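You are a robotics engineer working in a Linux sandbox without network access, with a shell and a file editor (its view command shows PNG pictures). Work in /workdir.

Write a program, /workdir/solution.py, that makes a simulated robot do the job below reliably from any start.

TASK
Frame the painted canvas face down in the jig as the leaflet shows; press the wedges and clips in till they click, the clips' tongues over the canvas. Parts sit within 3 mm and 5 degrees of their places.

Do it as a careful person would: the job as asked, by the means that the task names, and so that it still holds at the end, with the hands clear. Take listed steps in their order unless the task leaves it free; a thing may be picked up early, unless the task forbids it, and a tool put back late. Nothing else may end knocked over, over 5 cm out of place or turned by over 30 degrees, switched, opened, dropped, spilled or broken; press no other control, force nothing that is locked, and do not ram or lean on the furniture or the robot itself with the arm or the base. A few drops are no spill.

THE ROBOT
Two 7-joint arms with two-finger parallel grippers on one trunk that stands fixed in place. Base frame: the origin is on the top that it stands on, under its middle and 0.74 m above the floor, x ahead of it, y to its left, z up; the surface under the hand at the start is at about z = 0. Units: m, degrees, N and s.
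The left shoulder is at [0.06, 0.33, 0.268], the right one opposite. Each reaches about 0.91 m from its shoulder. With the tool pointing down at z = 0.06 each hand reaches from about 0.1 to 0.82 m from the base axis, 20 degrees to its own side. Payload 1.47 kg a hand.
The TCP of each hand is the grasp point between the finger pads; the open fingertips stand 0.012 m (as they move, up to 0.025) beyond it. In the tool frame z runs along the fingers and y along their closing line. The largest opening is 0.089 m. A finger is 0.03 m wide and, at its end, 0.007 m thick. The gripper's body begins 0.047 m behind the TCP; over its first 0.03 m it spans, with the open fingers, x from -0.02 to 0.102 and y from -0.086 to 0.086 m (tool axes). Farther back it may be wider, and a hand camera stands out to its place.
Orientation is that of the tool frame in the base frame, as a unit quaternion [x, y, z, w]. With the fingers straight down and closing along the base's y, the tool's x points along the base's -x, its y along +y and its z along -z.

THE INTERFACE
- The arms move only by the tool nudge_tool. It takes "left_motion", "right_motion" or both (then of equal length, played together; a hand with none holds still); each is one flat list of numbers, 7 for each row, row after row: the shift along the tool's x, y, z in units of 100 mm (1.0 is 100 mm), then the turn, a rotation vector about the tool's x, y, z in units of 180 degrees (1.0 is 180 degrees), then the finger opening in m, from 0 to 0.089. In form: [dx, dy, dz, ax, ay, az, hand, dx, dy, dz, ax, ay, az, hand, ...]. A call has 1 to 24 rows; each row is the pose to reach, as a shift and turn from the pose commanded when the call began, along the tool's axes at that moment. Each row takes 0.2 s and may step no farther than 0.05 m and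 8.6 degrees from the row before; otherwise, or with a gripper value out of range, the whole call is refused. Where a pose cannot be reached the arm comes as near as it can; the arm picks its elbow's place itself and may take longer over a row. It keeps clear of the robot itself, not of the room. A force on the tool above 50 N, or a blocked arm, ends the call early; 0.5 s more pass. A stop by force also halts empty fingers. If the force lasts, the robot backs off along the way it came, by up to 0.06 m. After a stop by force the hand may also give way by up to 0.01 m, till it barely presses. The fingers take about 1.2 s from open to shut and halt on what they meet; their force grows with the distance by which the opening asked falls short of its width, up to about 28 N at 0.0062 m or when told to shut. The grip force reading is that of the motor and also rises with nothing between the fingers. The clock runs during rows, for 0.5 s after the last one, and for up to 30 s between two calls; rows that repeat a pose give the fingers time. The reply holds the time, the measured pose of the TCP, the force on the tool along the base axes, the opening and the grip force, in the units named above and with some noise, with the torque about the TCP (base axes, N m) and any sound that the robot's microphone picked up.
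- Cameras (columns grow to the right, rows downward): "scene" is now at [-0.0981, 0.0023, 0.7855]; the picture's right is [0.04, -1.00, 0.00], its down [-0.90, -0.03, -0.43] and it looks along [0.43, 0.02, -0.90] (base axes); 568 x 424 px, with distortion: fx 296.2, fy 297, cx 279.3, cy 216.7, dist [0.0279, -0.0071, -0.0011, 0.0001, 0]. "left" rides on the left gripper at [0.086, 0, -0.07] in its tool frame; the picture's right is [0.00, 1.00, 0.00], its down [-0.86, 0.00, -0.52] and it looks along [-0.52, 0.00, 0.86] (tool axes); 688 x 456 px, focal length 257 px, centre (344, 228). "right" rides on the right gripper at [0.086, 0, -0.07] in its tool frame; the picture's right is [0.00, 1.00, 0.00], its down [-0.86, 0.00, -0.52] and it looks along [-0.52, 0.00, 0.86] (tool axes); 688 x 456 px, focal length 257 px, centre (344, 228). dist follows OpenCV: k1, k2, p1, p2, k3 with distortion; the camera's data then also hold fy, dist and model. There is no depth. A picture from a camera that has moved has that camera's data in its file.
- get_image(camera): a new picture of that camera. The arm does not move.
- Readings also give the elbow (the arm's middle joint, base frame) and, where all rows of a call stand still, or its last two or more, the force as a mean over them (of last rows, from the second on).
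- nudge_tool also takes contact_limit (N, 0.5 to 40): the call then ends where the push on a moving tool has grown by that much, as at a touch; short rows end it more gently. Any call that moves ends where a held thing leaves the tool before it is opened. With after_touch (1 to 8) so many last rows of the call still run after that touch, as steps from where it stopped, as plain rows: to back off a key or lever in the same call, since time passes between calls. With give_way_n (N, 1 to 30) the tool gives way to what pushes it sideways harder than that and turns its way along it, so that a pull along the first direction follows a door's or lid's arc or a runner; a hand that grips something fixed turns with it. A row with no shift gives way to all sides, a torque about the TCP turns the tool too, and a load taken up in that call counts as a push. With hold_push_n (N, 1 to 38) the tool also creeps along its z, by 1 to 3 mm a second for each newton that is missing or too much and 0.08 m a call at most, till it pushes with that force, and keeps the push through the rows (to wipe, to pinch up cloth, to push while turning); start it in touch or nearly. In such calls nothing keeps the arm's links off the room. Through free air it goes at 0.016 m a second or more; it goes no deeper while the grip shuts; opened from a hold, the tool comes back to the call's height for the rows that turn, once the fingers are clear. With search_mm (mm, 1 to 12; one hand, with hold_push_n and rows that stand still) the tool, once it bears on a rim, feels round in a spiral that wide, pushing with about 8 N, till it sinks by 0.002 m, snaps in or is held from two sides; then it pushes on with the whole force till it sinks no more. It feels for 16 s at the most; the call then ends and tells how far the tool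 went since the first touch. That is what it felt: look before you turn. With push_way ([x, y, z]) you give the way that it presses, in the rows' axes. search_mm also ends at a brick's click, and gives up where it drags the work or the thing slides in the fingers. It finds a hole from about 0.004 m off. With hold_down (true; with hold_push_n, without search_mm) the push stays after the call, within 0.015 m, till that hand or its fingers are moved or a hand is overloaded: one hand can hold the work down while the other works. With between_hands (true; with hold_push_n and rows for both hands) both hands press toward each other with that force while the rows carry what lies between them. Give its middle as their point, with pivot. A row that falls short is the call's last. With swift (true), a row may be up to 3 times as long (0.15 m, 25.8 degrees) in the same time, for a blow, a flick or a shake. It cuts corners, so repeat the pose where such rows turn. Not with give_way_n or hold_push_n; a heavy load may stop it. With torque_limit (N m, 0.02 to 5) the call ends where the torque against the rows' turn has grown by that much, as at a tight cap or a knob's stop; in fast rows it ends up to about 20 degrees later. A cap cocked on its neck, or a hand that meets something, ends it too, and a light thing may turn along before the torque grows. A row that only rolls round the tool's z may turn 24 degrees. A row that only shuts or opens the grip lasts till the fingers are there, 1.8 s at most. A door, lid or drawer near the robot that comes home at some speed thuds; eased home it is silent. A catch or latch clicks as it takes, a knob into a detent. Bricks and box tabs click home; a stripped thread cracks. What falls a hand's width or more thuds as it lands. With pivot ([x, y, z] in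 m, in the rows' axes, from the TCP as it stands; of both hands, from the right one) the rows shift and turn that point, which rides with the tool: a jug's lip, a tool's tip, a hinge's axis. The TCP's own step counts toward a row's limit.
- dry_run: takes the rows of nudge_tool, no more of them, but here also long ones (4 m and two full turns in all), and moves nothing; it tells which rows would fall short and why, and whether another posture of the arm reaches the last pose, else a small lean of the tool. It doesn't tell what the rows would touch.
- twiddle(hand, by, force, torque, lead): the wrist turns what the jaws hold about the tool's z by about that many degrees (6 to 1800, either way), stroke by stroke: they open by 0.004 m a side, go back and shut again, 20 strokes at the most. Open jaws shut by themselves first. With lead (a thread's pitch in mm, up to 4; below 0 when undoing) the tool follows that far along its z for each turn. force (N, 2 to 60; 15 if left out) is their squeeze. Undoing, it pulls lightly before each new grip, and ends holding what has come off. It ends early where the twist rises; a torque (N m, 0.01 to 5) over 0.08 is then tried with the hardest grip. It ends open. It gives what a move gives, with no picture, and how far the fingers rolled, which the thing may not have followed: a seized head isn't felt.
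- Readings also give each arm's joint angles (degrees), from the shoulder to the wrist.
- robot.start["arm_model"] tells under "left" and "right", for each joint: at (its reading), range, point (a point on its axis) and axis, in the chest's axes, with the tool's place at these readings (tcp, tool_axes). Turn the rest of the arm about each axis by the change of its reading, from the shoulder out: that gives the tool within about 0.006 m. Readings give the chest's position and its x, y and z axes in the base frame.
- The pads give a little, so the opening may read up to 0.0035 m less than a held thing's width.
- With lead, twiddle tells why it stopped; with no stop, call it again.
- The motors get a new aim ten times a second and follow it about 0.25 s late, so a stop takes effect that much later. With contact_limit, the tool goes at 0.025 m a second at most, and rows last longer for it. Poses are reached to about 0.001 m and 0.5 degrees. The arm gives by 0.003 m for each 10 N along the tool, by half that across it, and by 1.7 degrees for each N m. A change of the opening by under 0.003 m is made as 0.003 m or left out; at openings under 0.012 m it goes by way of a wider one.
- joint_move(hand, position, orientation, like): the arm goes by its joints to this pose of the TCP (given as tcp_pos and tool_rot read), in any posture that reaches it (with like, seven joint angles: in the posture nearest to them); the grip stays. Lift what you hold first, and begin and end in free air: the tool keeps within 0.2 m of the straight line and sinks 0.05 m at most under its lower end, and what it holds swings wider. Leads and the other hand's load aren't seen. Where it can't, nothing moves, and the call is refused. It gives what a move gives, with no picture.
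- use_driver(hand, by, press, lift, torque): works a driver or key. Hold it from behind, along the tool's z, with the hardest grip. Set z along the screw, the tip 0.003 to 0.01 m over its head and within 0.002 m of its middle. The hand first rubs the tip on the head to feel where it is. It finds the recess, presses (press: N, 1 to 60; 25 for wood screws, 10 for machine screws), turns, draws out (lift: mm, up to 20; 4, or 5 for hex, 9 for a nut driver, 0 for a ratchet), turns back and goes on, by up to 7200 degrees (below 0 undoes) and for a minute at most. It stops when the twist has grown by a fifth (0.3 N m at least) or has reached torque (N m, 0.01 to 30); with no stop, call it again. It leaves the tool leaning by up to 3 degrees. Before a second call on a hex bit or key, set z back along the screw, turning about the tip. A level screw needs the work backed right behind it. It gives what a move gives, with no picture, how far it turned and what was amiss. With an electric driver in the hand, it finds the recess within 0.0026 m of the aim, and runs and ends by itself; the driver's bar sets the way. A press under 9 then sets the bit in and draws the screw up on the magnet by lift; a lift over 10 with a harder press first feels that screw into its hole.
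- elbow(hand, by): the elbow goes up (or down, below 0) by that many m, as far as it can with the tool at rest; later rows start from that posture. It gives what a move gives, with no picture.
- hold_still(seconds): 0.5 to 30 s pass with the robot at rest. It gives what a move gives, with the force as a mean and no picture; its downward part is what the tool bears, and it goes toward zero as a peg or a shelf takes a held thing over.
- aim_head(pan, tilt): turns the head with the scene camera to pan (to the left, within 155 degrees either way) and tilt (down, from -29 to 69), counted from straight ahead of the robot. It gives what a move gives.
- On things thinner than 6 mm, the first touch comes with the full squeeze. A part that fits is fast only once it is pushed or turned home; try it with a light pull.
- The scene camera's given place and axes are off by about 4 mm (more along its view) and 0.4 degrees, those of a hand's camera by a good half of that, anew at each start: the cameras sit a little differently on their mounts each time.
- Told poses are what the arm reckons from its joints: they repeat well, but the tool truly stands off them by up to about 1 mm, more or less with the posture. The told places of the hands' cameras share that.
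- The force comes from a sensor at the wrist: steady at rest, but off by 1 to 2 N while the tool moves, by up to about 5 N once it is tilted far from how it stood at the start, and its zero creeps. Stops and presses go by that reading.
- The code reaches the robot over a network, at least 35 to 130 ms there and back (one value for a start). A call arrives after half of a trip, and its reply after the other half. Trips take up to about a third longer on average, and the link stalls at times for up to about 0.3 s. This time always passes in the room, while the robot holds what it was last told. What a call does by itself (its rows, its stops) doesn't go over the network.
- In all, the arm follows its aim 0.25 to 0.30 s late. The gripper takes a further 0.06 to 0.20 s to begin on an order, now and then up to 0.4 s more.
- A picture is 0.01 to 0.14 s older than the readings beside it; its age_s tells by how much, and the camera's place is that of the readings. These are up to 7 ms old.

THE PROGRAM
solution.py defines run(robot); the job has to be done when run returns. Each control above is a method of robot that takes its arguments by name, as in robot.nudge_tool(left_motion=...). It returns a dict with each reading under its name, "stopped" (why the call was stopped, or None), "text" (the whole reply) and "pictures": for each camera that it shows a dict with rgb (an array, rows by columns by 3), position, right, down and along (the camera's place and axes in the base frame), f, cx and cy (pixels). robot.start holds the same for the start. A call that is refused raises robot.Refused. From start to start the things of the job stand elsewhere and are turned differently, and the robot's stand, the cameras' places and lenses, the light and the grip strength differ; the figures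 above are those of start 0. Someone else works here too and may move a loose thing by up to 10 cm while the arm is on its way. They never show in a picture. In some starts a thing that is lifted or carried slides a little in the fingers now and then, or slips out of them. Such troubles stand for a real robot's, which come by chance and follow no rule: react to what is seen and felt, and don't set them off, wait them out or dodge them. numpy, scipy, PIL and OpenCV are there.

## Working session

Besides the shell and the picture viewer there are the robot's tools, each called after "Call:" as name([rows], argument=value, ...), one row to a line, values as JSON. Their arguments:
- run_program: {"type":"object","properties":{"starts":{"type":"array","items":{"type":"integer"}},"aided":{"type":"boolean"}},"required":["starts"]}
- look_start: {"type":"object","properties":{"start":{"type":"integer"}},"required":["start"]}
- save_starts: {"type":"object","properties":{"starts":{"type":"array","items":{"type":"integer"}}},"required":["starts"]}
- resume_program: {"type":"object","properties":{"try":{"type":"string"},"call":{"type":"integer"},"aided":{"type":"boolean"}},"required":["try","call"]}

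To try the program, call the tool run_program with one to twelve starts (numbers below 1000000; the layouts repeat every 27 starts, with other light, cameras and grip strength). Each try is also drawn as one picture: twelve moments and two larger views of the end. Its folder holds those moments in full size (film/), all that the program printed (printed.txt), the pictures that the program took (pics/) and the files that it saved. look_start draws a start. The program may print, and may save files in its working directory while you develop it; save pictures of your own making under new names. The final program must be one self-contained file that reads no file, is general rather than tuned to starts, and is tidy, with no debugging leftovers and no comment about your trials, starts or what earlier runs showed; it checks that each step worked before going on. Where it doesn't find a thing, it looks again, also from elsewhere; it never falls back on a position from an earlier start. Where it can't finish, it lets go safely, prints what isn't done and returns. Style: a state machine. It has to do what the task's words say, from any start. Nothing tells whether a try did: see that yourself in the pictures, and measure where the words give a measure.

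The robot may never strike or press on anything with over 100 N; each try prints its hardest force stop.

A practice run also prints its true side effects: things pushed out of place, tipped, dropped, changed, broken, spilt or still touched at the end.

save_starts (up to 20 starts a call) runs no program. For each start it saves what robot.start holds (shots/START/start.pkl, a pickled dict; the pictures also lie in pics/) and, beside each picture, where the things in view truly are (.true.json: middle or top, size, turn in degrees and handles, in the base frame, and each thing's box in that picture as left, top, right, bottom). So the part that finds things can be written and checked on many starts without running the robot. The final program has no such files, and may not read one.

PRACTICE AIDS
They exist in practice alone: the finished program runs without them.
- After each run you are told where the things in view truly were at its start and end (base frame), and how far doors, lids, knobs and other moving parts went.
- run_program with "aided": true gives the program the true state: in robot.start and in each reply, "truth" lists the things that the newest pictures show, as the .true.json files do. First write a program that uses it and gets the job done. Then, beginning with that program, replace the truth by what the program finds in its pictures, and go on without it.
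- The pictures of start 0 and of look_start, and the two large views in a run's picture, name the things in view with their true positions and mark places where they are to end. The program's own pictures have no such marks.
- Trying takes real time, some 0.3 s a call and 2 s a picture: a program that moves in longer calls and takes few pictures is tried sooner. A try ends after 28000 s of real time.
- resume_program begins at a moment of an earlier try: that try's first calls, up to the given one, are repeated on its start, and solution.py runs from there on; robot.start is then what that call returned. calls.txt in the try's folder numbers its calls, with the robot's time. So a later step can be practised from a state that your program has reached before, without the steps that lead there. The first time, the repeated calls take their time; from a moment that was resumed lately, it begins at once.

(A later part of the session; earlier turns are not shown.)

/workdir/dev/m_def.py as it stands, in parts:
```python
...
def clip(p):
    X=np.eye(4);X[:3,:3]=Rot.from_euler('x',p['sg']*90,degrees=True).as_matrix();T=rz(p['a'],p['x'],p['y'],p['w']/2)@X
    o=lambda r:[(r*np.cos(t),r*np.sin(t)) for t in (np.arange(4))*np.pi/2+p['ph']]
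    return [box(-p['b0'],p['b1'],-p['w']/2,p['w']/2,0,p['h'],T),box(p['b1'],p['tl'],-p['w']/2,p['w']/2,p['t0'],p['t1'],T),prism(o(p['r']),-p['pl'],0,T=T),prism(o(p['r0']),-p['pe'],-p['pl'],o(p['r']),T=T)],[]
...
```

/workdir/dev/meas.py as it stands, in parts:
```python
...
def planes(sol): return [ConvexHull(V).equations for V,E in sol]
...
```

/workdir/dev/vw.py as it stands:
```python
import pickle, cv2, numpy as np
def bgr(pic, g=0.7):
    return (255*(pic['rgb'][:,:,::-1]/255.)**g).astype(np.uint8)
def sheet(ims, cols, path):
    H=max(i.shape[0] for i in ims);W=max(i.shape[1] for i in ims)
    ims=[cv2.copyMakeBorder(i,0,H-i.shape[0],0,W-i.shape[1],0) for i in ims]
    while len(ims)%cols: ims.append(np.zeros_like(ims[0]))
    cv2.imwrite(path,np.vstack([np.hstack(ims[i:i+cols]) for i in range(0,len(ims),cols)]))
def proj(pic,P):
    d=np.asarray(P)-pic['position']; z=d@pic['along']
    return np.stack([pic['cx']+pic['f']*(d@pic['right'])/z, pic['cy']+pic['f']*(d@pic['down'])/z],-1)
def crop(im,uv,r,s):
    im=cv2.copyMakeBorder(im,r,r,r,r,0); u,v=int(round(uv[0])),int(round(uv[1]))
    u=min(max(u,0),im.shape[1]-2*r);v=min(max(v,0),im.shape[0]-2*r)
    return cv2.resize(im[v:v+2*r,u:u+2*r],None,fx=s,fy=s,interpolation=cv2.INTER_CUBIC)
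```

View /workdir/pics/m1.png

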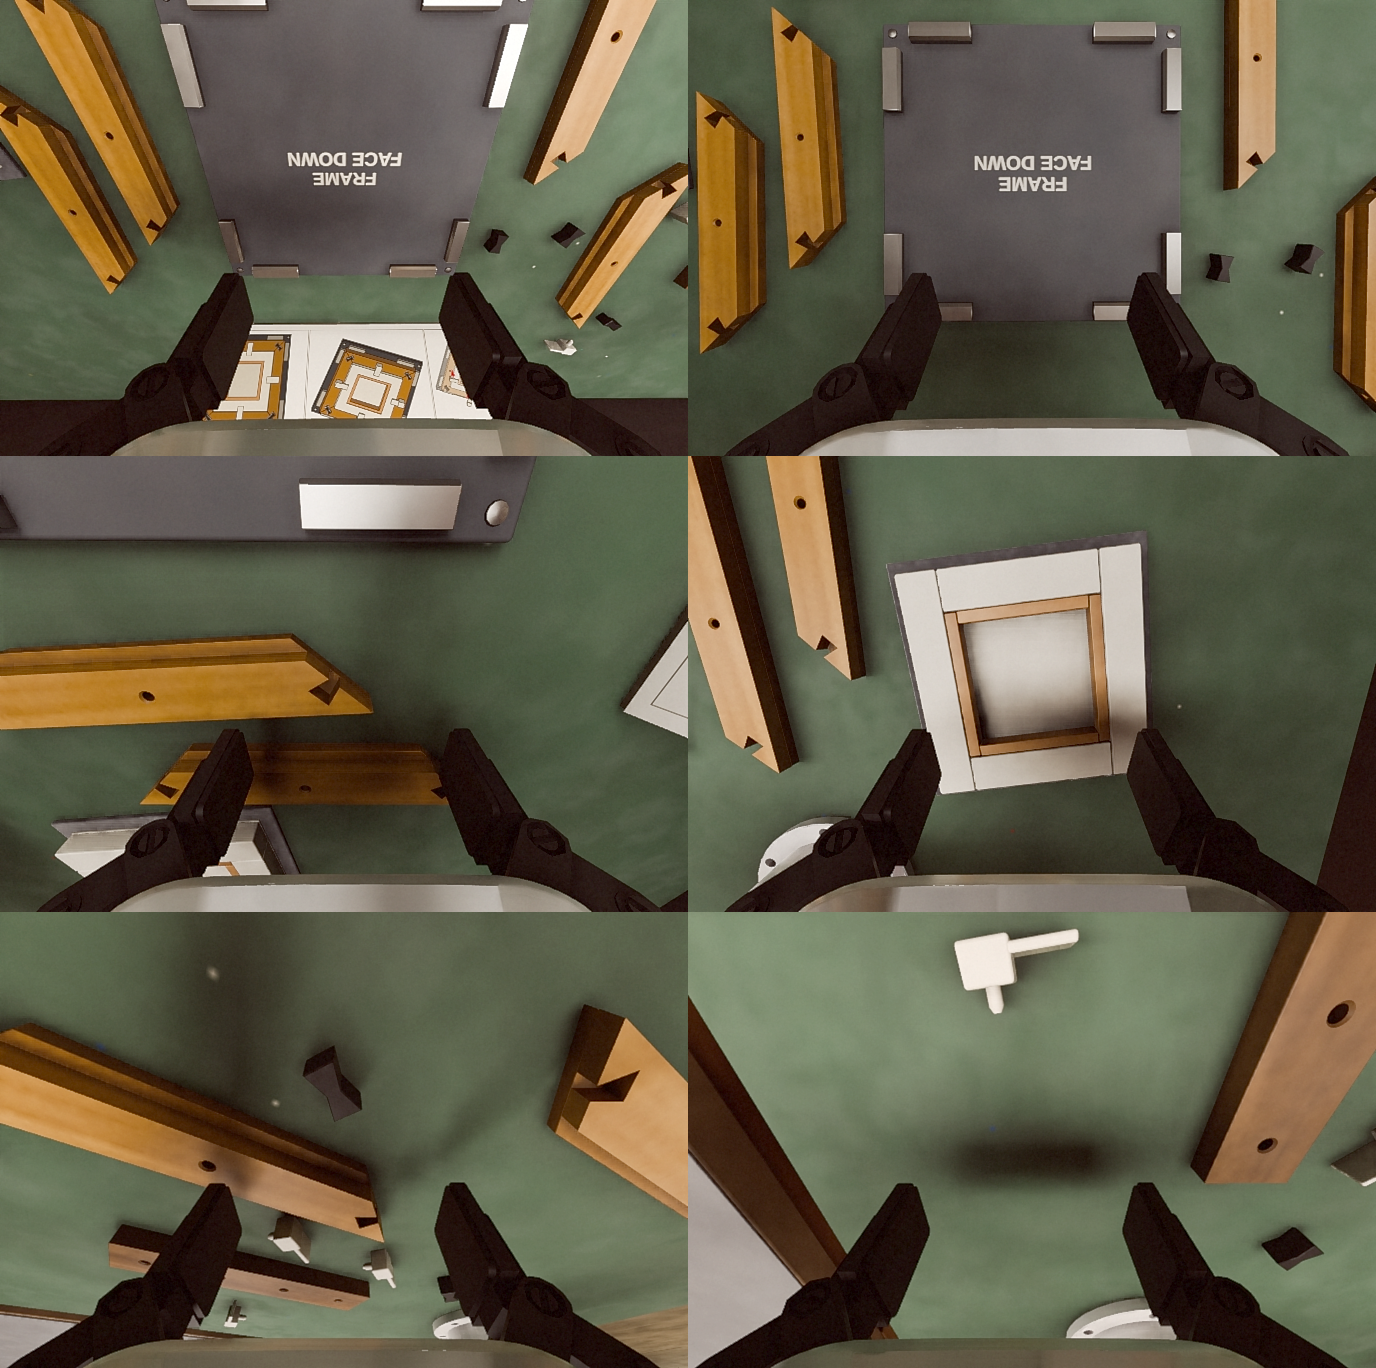

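View /workdir/pics/m2.png

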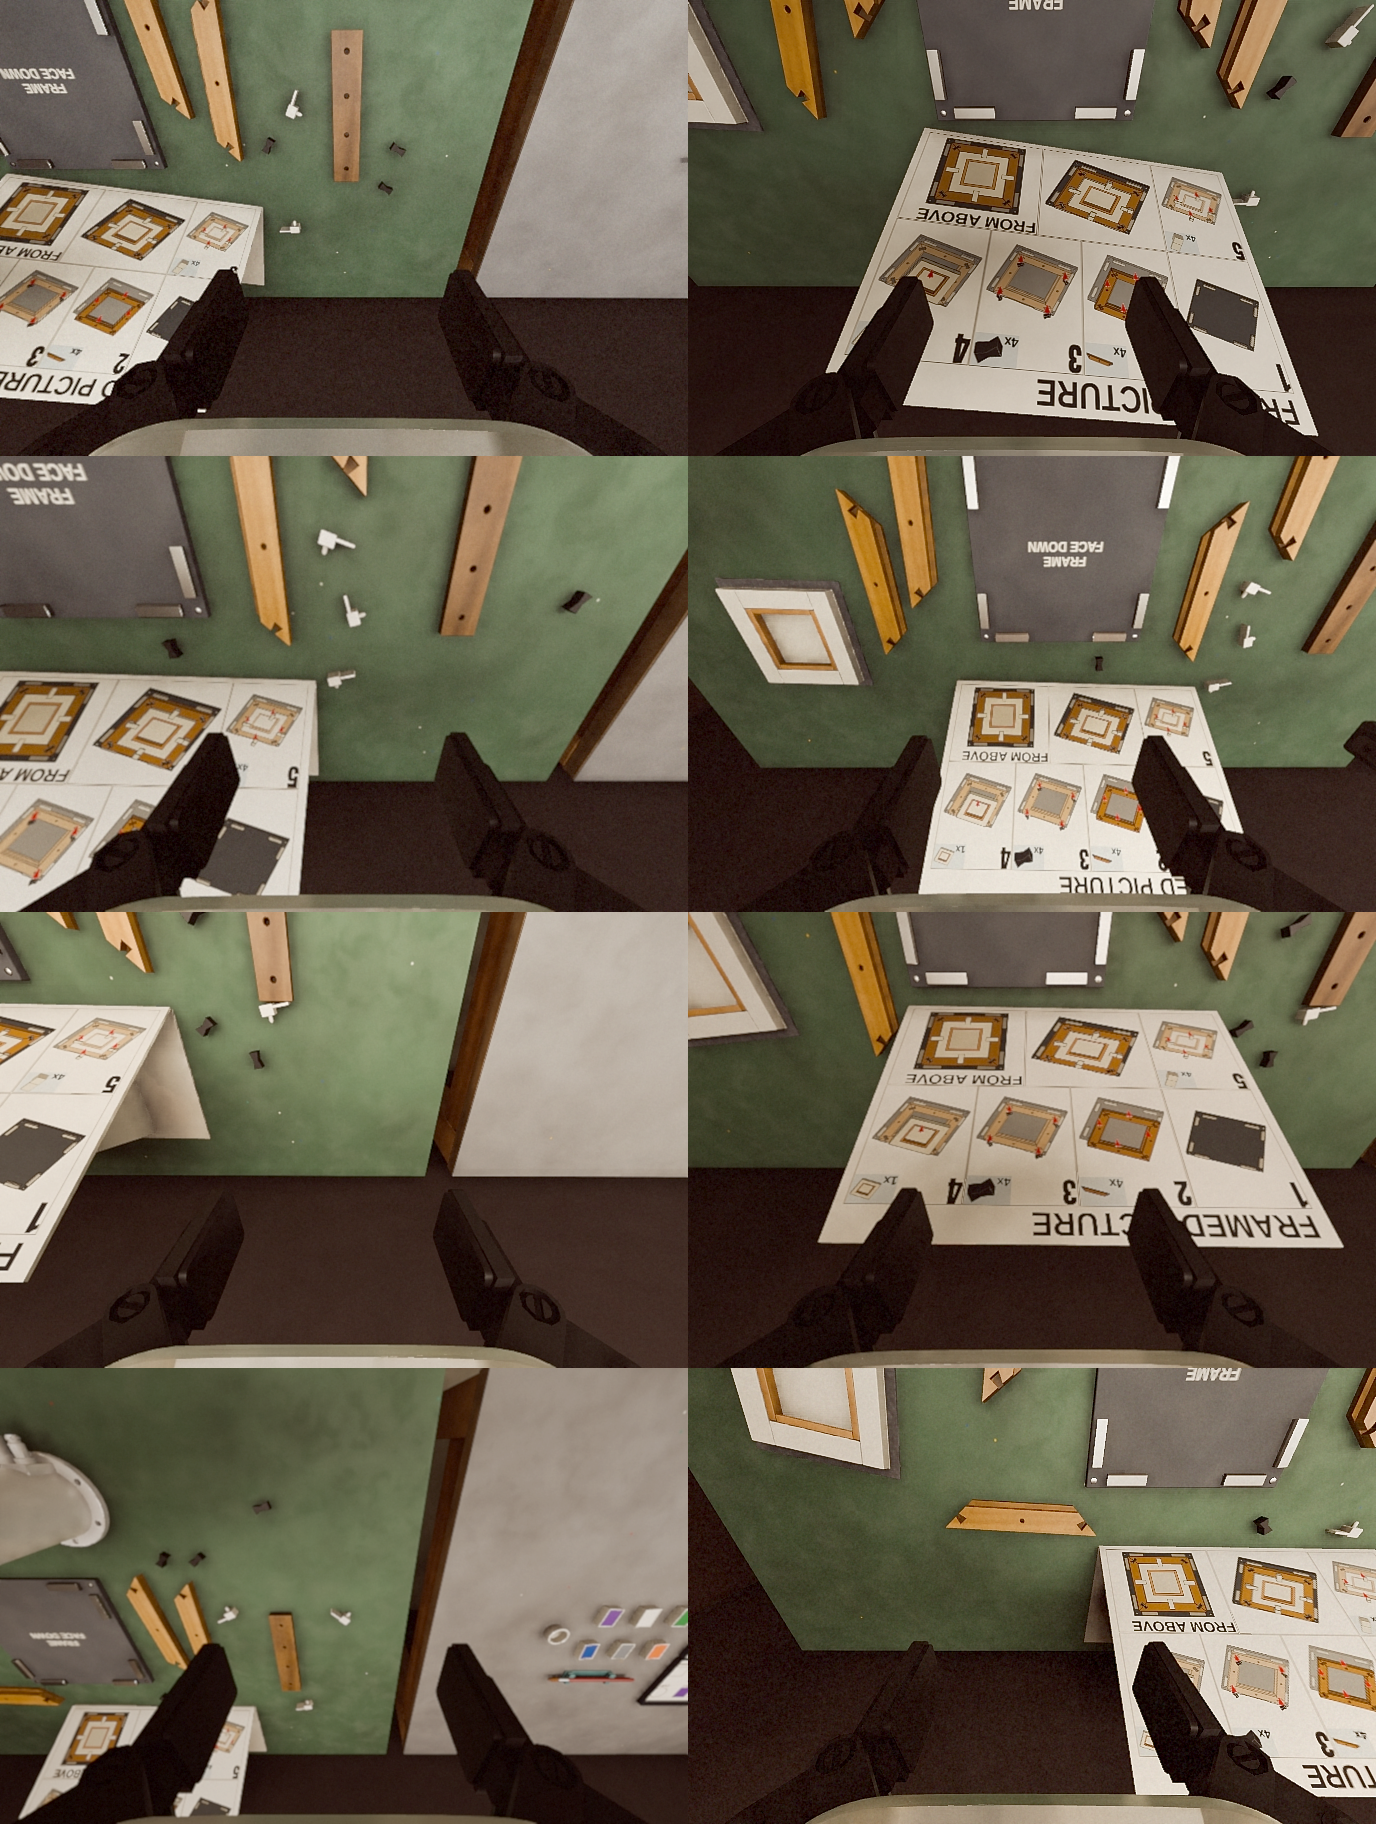

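```bash
cd /workdir/dev; python3 -c "
from vw import *
L=pickle.load(open('/workdir/runs/005_start1/log.pkl','rb'))
ims=[]
for i in (23,25,26,28,30,57):
    im=bgr(L[i]['pic'],0.5)[228:].copy()
    for u in range(44,688,50): cv2.line(im,(u,0),(u,6),(255,255,255)); cv2.putText(im,str(u-344),(u-10,18),0,0.3,(255,255,255))
    for v in range(250,456,25): cv2.line(im,(0,v-228),(6,v-228),(255,255,255)); cv2.putText(im,str(v),(8,v-225),0,0.3,(255,255,255))
    ims.append(cv2.resize(im,None,fx=1.4,fy=1.4))
sheet(ims,2,'/workdir/pics/m1.png')
"; ls /workdir/runs/005_start1/film
```

```text
00_0s.png
01_22s.png
02_33s.png
03_50s.png
04_69s.png
05_80s.png
06_97s.png
07_111s.png
08_134s.png
09_159s.png
10_178s.png
11_209s.png
```

View /workdir/pics/m1.png

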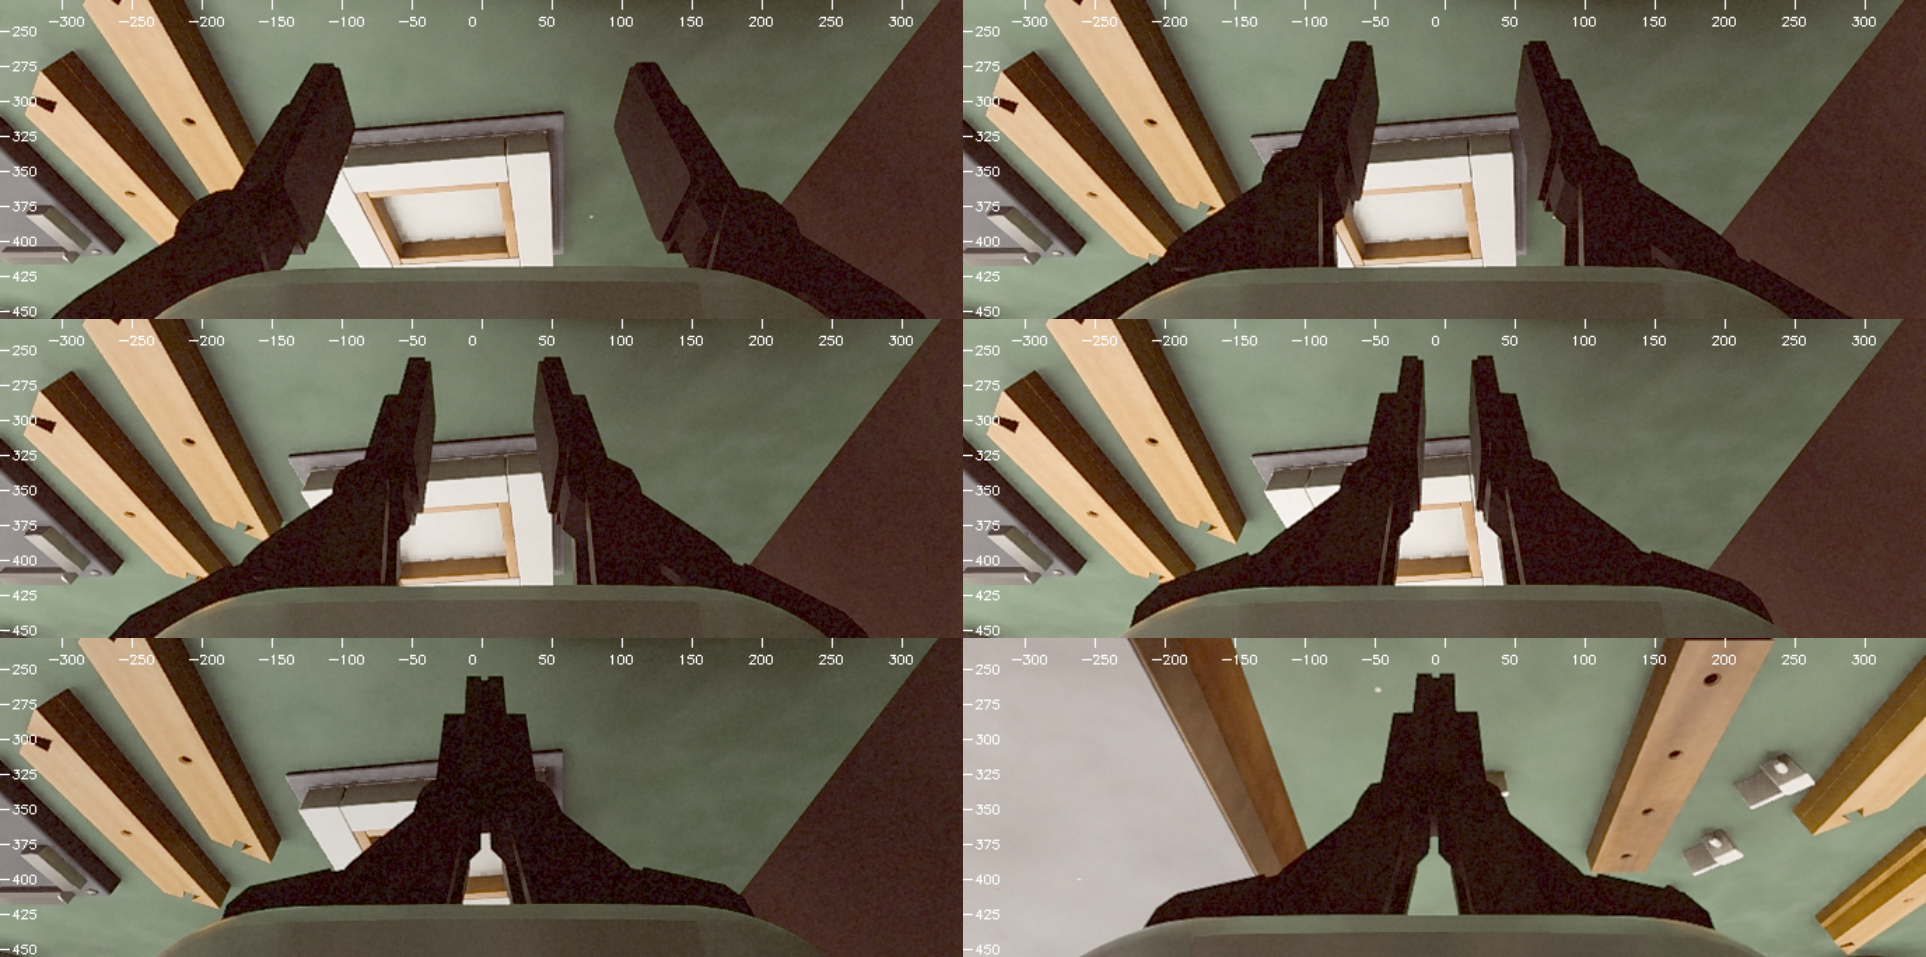

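View /workdir/runs/005_start1/film.png

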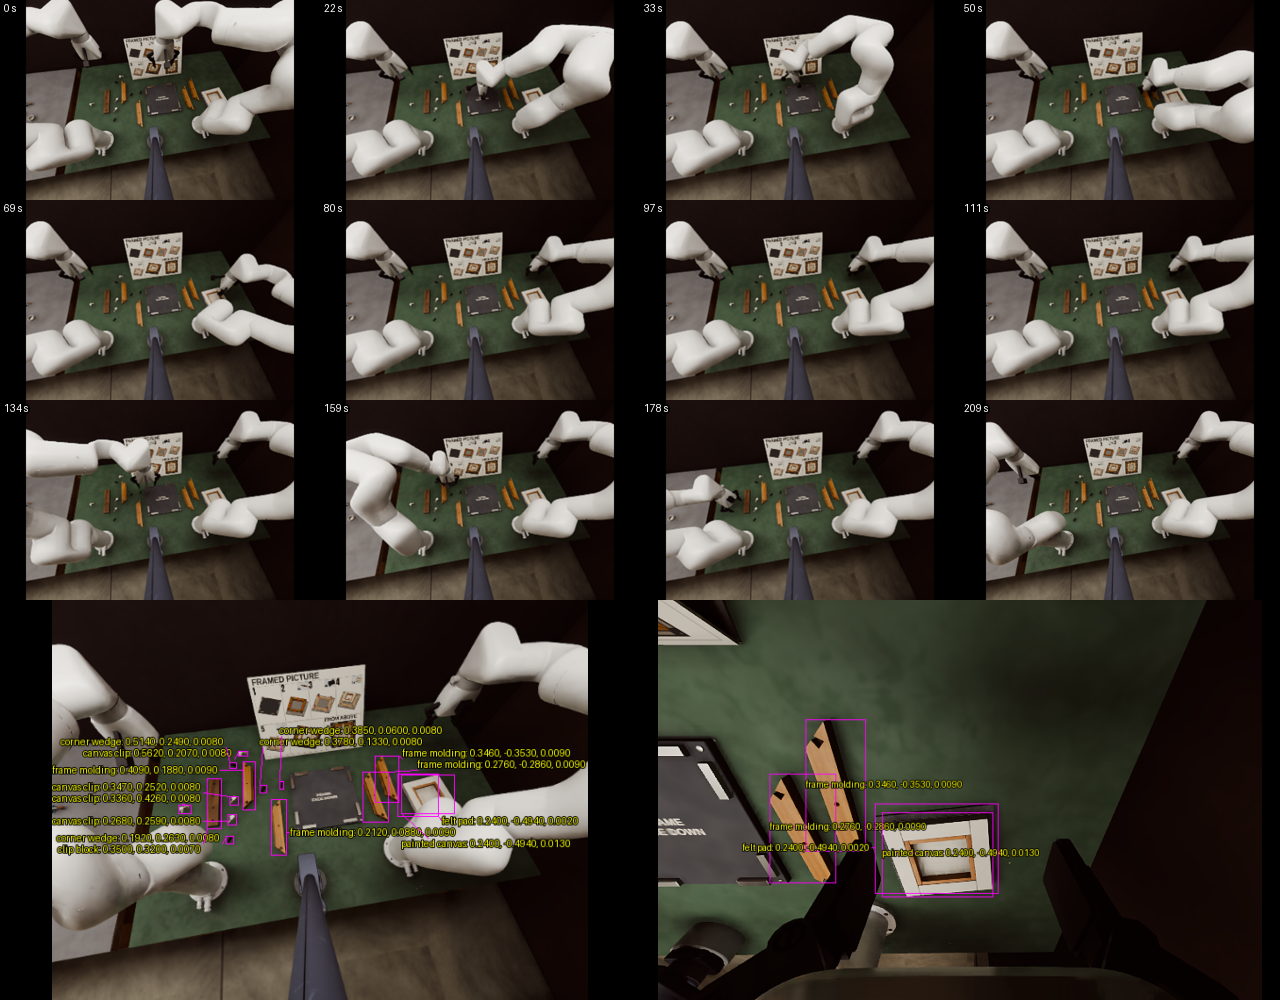

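```bash
mkdir -p /workdir/src && cd /workdir/src && cat > a_geom.py <<'EOF'
"""Frame the painted canvas face down in the jig: mouldings, wedges, canvas, clips.

Lengths are in mm, angles in degrees unless noted, and poses are 4x4 matrices in the base frame.
Everything is found with the two hand cameras, by fitting the edges of solid models to their
pictures. The job itself is the state machine in the class Job, at the end of the file.
"""
import heapq
import itertools
import math
from dataclasses import dataclass

import cv2
import numpy as np
from scipy.spatial import ConvexHull
from scipy.spatial.transform import Rotation

X, Y, Z = np.eye(3)


class Trouble(Exception):
    """A step did not go as planned; the job lets go, looks again and tries anew."""


# ------------------------------------------------------------------ rigid motions

def make_pose(rotation, position):
    pose = np.eye(4)
    pose[:3, :3], pose[:3, 3] = rotation, position
    return pose


def shift(x=0.0, y=0.0, z=0.0):
    return make_pose(np.eye(3), (x, y, z))


def turn(axis, degrees):
    return twist(np.r_[0.0, 0.0, 0.0, np.asarray(axis, float) * math.radians(degrees)])


def twist(six):
    """The pose given by a shift and a rotation vector in radians."""
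    return make_pose(cv2.Rodrigues(np.array(six[3:], float))[0], six[:3])


def untwist(pose):
    return np.r_[pose[:3, 3], Rotation.from_matrix(pose[:3, :3]).as_rotvec()]


def inverse(pose):
    return make_pose(pose[:3, :3].T, -pose[:3, :3].T @ pose[:3, 3])


def apply(pose, points):
    return np.asarray(points, float) @ pose[:3, :3].T + pose[:3, 3]


def apply_many(poses, points):
    return points @ poses[:, :3, :3].transpose(0, 2, 1) + poses[:, None, :3, 3]


def unit(vectors):
    return vectors / np.maximum(np.linalg.norm(vectors, axis=-1, keepdims=True), 1e-12)


def align(source, target):
    """The shortest turn that takes one unit vector to another."""
    axis = np.cross(source, target)
    if np.linalg.norm(axis) < 1e-9:
        axis = np.cross(source, Y if abs(source[1]) < 0.9 else X)
    return turn(unit(axis), math.degrees(math.acos(np.clip(source @ target, -1.0, 1.0))))


def apart(first, second):
    """The distance and the angle between two poses."""
    gap = untwist(inverse(first) @ second)
    return np.linalg.norm(gap[:3]), math.degrees(np.linalg.norm(gap[3:]))


# ------------------------------------------------------------------ convex solids

def prism(outline, bottom, top, top_outline=None):
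    top_outline = outline if top_outline is None else top_outline
    return np.array([(*p, bottom) for p in outline] + [(*p, top) for p in top_outline], float)


def box(xs, ys, zs):
    return np.array(list(itertools.product(xs, ys, zs)), float)


def circle(radius, x=0.0, y=0.0, sides=12):
    angles = (np.arange(sides) + 0.5) * 2 * np.pi / sides
    return np.c_[x + radius * np.cos(angles), y + radius * np.sin(angles)]


def loop(outline, z):
    """The segments of a closed level line."""
    corners = np.c_[np.asarray(outline, float), np.full(len(outline), z)]
    return list(zip(corners, np.roll(corners, -1, axis=0)))


class Solids:
    """Convex solids, kept as one list of bounding planes and the place where each solid begins."""

    def __init__(self, faces):
        self.faces = list(faces)
        self.planes = np.concatenate(self.faces)
        self.starts = np.cumsum([0] + [len(planes) for planes in self.faces[:-1]])

    @classmethod
    def around(cls, corner_sets):
        return cls(np.unique(ConvexHull(c).equations.round(6) + 0.0, axis=0) for c in corner_sets)

    @classmethod
    def joined(cls, groups):
        return cls(planes for group in groups for planes in group.faces)

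    def moved(self, pose):
        back = inverse(pose)
        return Solids(planes @ back for planes in self.faces)

    def distance(self, points):
        """A lower bound for each point's distance from the solids, negative inside them."""
        heights = self.planes[:, :3] @ points.reshape(-1, 3).T + self.planes[:, 3:]
        return np.maximum.reduceat(heights, self.starts).min(axis=0).reshape(points.shape[:-1])

    def hide(self, points, eye, skin=0.03):
        """Whether a solid, shrunk by skin, lies between each point and the eye."""
        depth = -(self.planes[:, :3] @ points.T + self.planes[:, 3:] + skin)
        slope = self.planes[:, :3] @ (eye - points).T
        share = depth / np.where(np.abs(slope) < 1e-9, 1e-9, slope)
        enter = np.maximum.reduceat(np.where(slope <= -1e-9, share, 0.0), self.starts)
        leave = np.minimum.reduceat(np.where(slope > -1e-9, share, 1.0), self.starts)
        return (np.minimum(leave, 1.0) > np.maximum(enter, 0.0)).any(axis=0)


class Shape:
    """A union of convex solids with sample points along its edges and over its faces."""

    def __init__(self, corner_sets, step, lines=(), coarse=None):
        self.corner_sets = [np.asarray(corners, float) for corners in corner_sets]
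        self.corners = np.concatenate(self.corner_sets)
        self.middle = (self.corners.min(axis=0) + self.corners.max(axis=0)) / 2
        self.radius = np.linalg.norm(self.corners - self.middle, axis=1).max()
        self.solids = Solids.around(self.corner_sets)
        self.coarse = self.solids if coarse is None else Solids.around(coarse)
        hulls = [ConvexHull(corners) for corners in self.corner_sets]
        self._sample_edges(hulls, lines, step)
        self._sample_faces(hulls, 1.5 * step)

    def _sample_edges(self, hulls, lines, step):
        edges = [(a, b, np.zeros(3), np.zeros(3)) for a, b in lines]
        for hull in hulls:
            normals = hull.equations[:, :3]
            for i, neighbours in enumerate(hull.neighbors):
                for j in neighbours:
                    if j > i and normals[i] @ normals[j] < 0.9999:
                        a, b = hull.points[np.intersect1d(hull.simplices[i], hull.simplices[j])]
                        edges.append((a, b, normals[i], normals[j]))
        rows = []
        for a, b, first, second in edges:
            length = np.linalg.norm(b - a)
            count = max(int(length / step), int(length > 0.7))
            rows += [(a + (b - a) * (k + 0.5) / count, (b - a) / length, first, second)
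                     for k in range(count)]
        points, tangents, first, second = np.array(rows).transpose(1, 0, 2)
        # Where solids only join, exactly half or all of a small ring around the edge is inside.
        u = unit(np.cross(tangents, (0.31, 0.53, 0.79)))
        v = np.cross(tangents, u)
        ring = np.array([points + 0.1 * (c * u + s * v) for c, s in circle(1.0, sides=36)])
        inside = (self.solids.distance(ring) < 0).sum(axis=0)
        real = ((np.abs(inside - 18) > 1) & (inside < 35)) | ~first.any(axis=1)
        self.points, self.tangents = points[real], tangents[real]
        self.sides = np.stack([first[real], second[real]])
        self.rounded = (self.sides[0] * self.sides[1]).sum(axis=1) > 0.8

    def _sample_faces(self, hulls, step):
        random = np.random.default_rng(0)
        points, normals = [], []
        for hull in hulls:
            for triangle, plane in zip(hull.points[hull.simplices], hull.equations):
                area = np.linalg.norm(np.cross(*(triangle[1:] - triangle[0]))) / 2
                count = int(area / step ** 2 + random.random())
                points.append(random.dirichlet(np.ones(3), count) @ triangle)
                normals.append(np.tile(plane[:3], (count, 1)))
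        points, normals = np.concatenate(points), np.concatenate(normals)
        outside = self.solids.distance(points + 0.1 * normals) > 0
        self.skin, self.skin_normals = points[outside], normals[outside]


EOF
cat > b_shapes.py <<'EOF'
# ------------------------------------------------------------------ the things of the job

PLATE_TOP, STOP_TOP = 12.0, 19.1
FRAME_HALF, BACK_WIDTH, BACK_TOP, LIP_TOP = 107.0, 30.0, 17.0, 7.0
POCKET_ALONG, POCKET_FLOOR, HOLE_INSET = 25.5, 7.3, 15.0
WEDGE_HEIGHT, PIN_LENGTH, CLIP_TOP = 15.0, 8.0, 12.0
CANVAS_HALF, CANVAS_OPENING, CANVAS_DEPTH, PAD_TOP = 76.0, 42.5, 17.0, 4.0
BLOCK_TOP, BLOCK_HOLES = 14.0, (-77.5, -26.0, 26.0, 77.5)
QUARTERS = [turn(Z, 90 * k) for k in range(4)]


def jig_shape():
    """A plate with two stops on each side; the origin is under its middle."""
    plate = box((-123.6, 123.6), (-123.6, 123.6), (0, PLATE_TOP))
    section = [(107.4, PLATE_TOP), (120.5, PLATE_TOP), (120.5, STOP_TOP), (109, STOP_TOP), (107.4, 16.3)]
    stops = [apply(quarter, [(x, side * y, z) for x, z in section for y in (50, 99.7)])
             for quarter in QUARTERS for side in (-1, 1)]
    return Shape([plate] + stops, 4.0)


def moulding_shape():
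    """Back up and rebate toward +y; the origin is under the middle of the outer edge."""
    def mitred(width):
        return [(s * (FRAME_HALF - y), y) for s in (-1, 1) for y in (0, width)]

    def from_corner(along, deep):
        return np.array([FRAME_HALF - (along + deep) / 2 ** 0.5, (along - deep) / 2 ** 0.5])

    near_neck, far_neck = (from_corner(POCKET_ALONG + s * 3.25, 0) for s in (-1, 1))
    near_end, far_end = (from_corner(POCKET_ALONG + s * 6.2, 11.25) for s in (-1, 1))
    foot, inner, mirror = np.array([near_end[0], 0]), mitred(BACK_WIDTH)[3], np.array([-1, 1])
    tip = np.array([(FRAME_HALF, 0), near_neck, near_end, foot])
    bands = [np.array([foot, near_end, far_end]), np.array([far_end, far_neck, inner])]
    tops = [tip, tip * mirror] + [np.r_[band, band * mirror] for band in bands]
    lower = [prism(mitred(37), 0, LIP_TOP), prism(mitred(BACK_WIDTH), LIP_TOP, POCKET_FLOOR)]
    return Shape(lower + [prism(top, POCKET_FLOOR, BACK_TOP) for top in tops], 2.0,
                 lines=loop(circle(2.7, 0, HOLE_INSET), BACK_TOP - 1),
                 coarse=[lower[0], prism(mitred(BACK_WIDTH), LIP_TOP, BACK_TOP)])


def wedge_shape():
    """A bow tie along x; the origin is under its waist."""
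    halves = [prism([(0, -2.9), (0, 2.9), (s * 10.85, -5.8), (s * 10.85, 5.8)], 0, WEDGE_HEIGHT)
              for s in (-1, 1)]
    return Shape(halves, 1.0, coarse=[np.concatenate(halves)])


def canvas_shape():
    """Face down; the origin is in the middle of the painted face."""
    outer, inner = CANVAS_HALF, CANVAS_OPENING
    bar = prism([(outer, -outer), (outer, outer), (inner, inner), (inner, -inner)], 1.5, CANVAS_DEPTH)
    return Shape([box((-outer, outer), (-outer, outer), (0, 1.5))] + [apply(q, bar) for q in QUARTERS],
                 3.0, lines=loop(circle(50.7 * 2 ** 0.5, sides=4), CANVAS_DEPTH))


def clip_shape():
    """Tongue along +x and pin down; the origin is at the root of the pin."""
    body, tongue = box((-8, 8), (-8, 8), (0, CLIP_TOP)), box((8, 28), (-8, 8), (7.5, 10.4))
    pin = np.r_[prism(circle(2.3), -6, 0), prism(circle(1.0), -PIN_LENGTH, -6)]
    return Shape([body, tongue, pin], 1.0, coarse=[body, tongue, box((-2, 2), (-2, 2), (-PIN_LENGTH, 0))])


def block_shape():
    """A bar along x with four holes that hold clips upright."""
    holes = [line for x in BLOCK_HOLES for line in loop(circle(3.0, x), BLOCK_TOP - 1)]
    return Shape([box((-100, 100), (-20, 20), (0, BLOCK_TOP))], 3.0, lines=holes)


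def leaflet_shape():
    """A board that leans back toward +x on a prop; the origin is in the middle of its foot."""
    board = [(x + thick, y, z) for x, z in ((0, 0), (147, 264)) for y in (-211, 211) for thick in (0, 3)]
    return Shape([board], 10.0, coarse=[board + [(200, y, 0) for y in (-211, 211)]])


SHAPES = {'jig': jig_shape(), 'moulding': moulding_shape(), 'wedge': wedge_shape(),
          'canvas': canvas_shape(), 'clip': clip_shape(), 'block': block_shape(),
          'leaflet': leaflet_shape(), 'pad': Shape([box((-87.5, 87.5), (-87.5, 87.5), (0, PAD_TOP))], 6.0)}
SYMMETRIES = {'jig': QUARTERS, 'canvas': QUARTERS, 'pad': QUARTERS,
              'wedge': QUARTERS[::2], 'block': QUARTERS[::2]}


def likenesses(kind, pose):
    """All poses in which a thing of this kind looks the same as in the given one."""
    return [pose @ symmetry for symmetry in SYMMETRIES.get(kind, QUARTERS[:1])]


def nearest_likeness(kind, pose, reference):
    return max(likenesses(kind, pose), key=lambda p: np.trace(p[:3, :3].T @ reference[:3, :3]))


# ------------------------------------------------------------------ the hand, in the tool frame

WIDEST, FINGER_HALF, FINGER_THICK, PAD_LENGTH = 89.0, 15.0, 7.3, 37.0


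def tip_reach(opening):
    """How far the fingertips stand beyond the TCP; the fingers swing on parallel links."""
    return math.sqrt(55.0 ** 2 - (opening / 2 - 9.0) ** 2) - 30.0


def finger_corners(opening):
    """The tip, pad, knuckle and links of both fingers, each as the corners of a convex solid."""
    gap, tip, wide = opening / 2, tip_reach(opening), (-FINGER_HALF, FINGER_HALF)
    pieces = [box(wide, (gap, gap + FINGER_THICK), (tip - 18, tip)),
              box(wide, (gap, gap + 12), (tip - PAD_LENGTH, tip - 17)),
              box((-16, 16), (gap + 2, gap + 19), (tip - 50, tip - PAD_LENGTH)),
              np.r_[box((-18, 18), (gap + 2, gap + 20), (tip - 48,)),
                    box((-18, 18), (12, 62 + gap / 2), (-52, -70))]]
    return [piece * (1, side, 1) for piece in pieces for side in (-1, 1)]


def grid_over(corners, step):
    """Points over the faces of the box that holds these corners."""
    low, high = corners.min(axis=0), corners.max(axis=0)
    points = box(*[np.linspace(a, b, int((b - a) / step) + 2) for a, b in zip(low, high)])
    return points[((points == low) | (points == high)).any(axis=1)]


HAND_BODY = np.concatenate([grid_over(box((-20, 102), (-48, 48), (-77, -47)), 25),
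                            grid_over(box((-38, 104), (-48, 48), (-150, -77)), 35),
                            grid_over(box((-38, 38), (-66, 66), (-140, -77)), 35)])


def hand_points(opening, step):
    """Points over the whole hand, at most step apart on the fingertips."""
    pieces = finger_corners(opening)
    links = [piece[:4] + share * (piece[4::2] - piece[:4]) for piece in pieces[6:] for share in (0.5, 1)]
    return np.concatenate([grid_over(piece, step) for piece in pieces[:2]]
                          + [grid_over(piece, 2.5 * step) for piece in pieces[2:6]]
                          + pieces[6:] + links + [HAND_BODY])


EOF
cat > /workdir/dev/build.py <<'EOF'
import sys,glob,os
def source(tail=None):
    s=''.join(open(f).read() for f in sorted(glob.glob('/workdir/src/[a-h]_*.py')))
    if tail:
        for t in tail.split(','): s+='\n\n'+open('/workdir/src/%s.py'%t).read()
    return s.rstrip()+'\n'
if __name__=='__main__':
    open('/workdir/solution.py','w').write(source(sys.argv[1] if len(sys.argv)>1 else None))
EOF
cat > /workdir/dev/S.py <<'EOF'
import build,linecache,pickle,time,sys
_s=build.source(); open('/tmp/_sol.py','w').write(_s)
exec(compile(_s,'/tmp/_sol.py','exec'))
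from vw import bgr,sheet,crop
np.set_printoptions(precision=2,suppress=True,linewidth=170)
EOF
cd /workdir/dev; time python3 -c "
from S import *
for k,s in SHAPES.items(): print(k,len(s.points),len(s.skin),len(s.solids.planes),s.rounded.sum())
print(len(hand_points(30,4)),len(hand_points(30,12)),len(HAND_BODY))
L=pickle.load(open('/workdir/runs/005_start1/log.pkl','rb'))
cal=pickle.load(open('cal2.pkl','rb'));print(cal)
ims=[]
for i,w in ((23,89),(25,50),(26,36),(28,16),(30,0),(57,0)):
    l=L[i];p=l['pic'];h=l['hand']
    cam=make_pose(np.c_[p['right'],p['down'],p['along']],p['position']*1000)
    tool=make_pose(Rotation.from_quat(l['last'][h+'_tool_rot']).as_matrix(),np.array(l['last'][h+'_tcp_pos'])*1000)
    k=np.array({'left':[3.3,-0.35,4.0,0.07,-0.2,0.39],'right':[-1.39,-0.78,-2.96,-0.24,0.09,0.35]}[h]);k[3:]=np.radians(k[3:])
    M=inverse(cam@twist(k))@tool
    im=cv2.resize(bgr(p,0.5),None,fx=1.4,fy=1.4)
    for c in finger_corners(w):
        q=apply(M,c);uv=(q[:,:2]/q[:,2:]*257.1+(344,228))*1.4
        cv2.polylines(im,[cv2.convexHull(uv.astype(np.int32))],True,(255,255,0))
    ims.append(im[320:])
sheet(ims,2,'/workdir/pics/m1.png')
"
```

```text
jig 1108 3918 62 96
moulding 760 2394 40 16
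wedge 252 623 12 0
canvas 840 3054 30 0
clip 440 951 38 108
block 380 1120 6 0
leaflet 292 1152 6 0
pad 236 790 6 0
712 348 212
{'left': array([ 3.3 , -0.35,  4.  ,  0.07, -0.2 ,  0.39]), 'right': array([-1.39, -0.78, -2.96, -0.24,  0.09,  0.35])}
real	0m2.717s
user	0m1.162s
sys	0m0.350s
```

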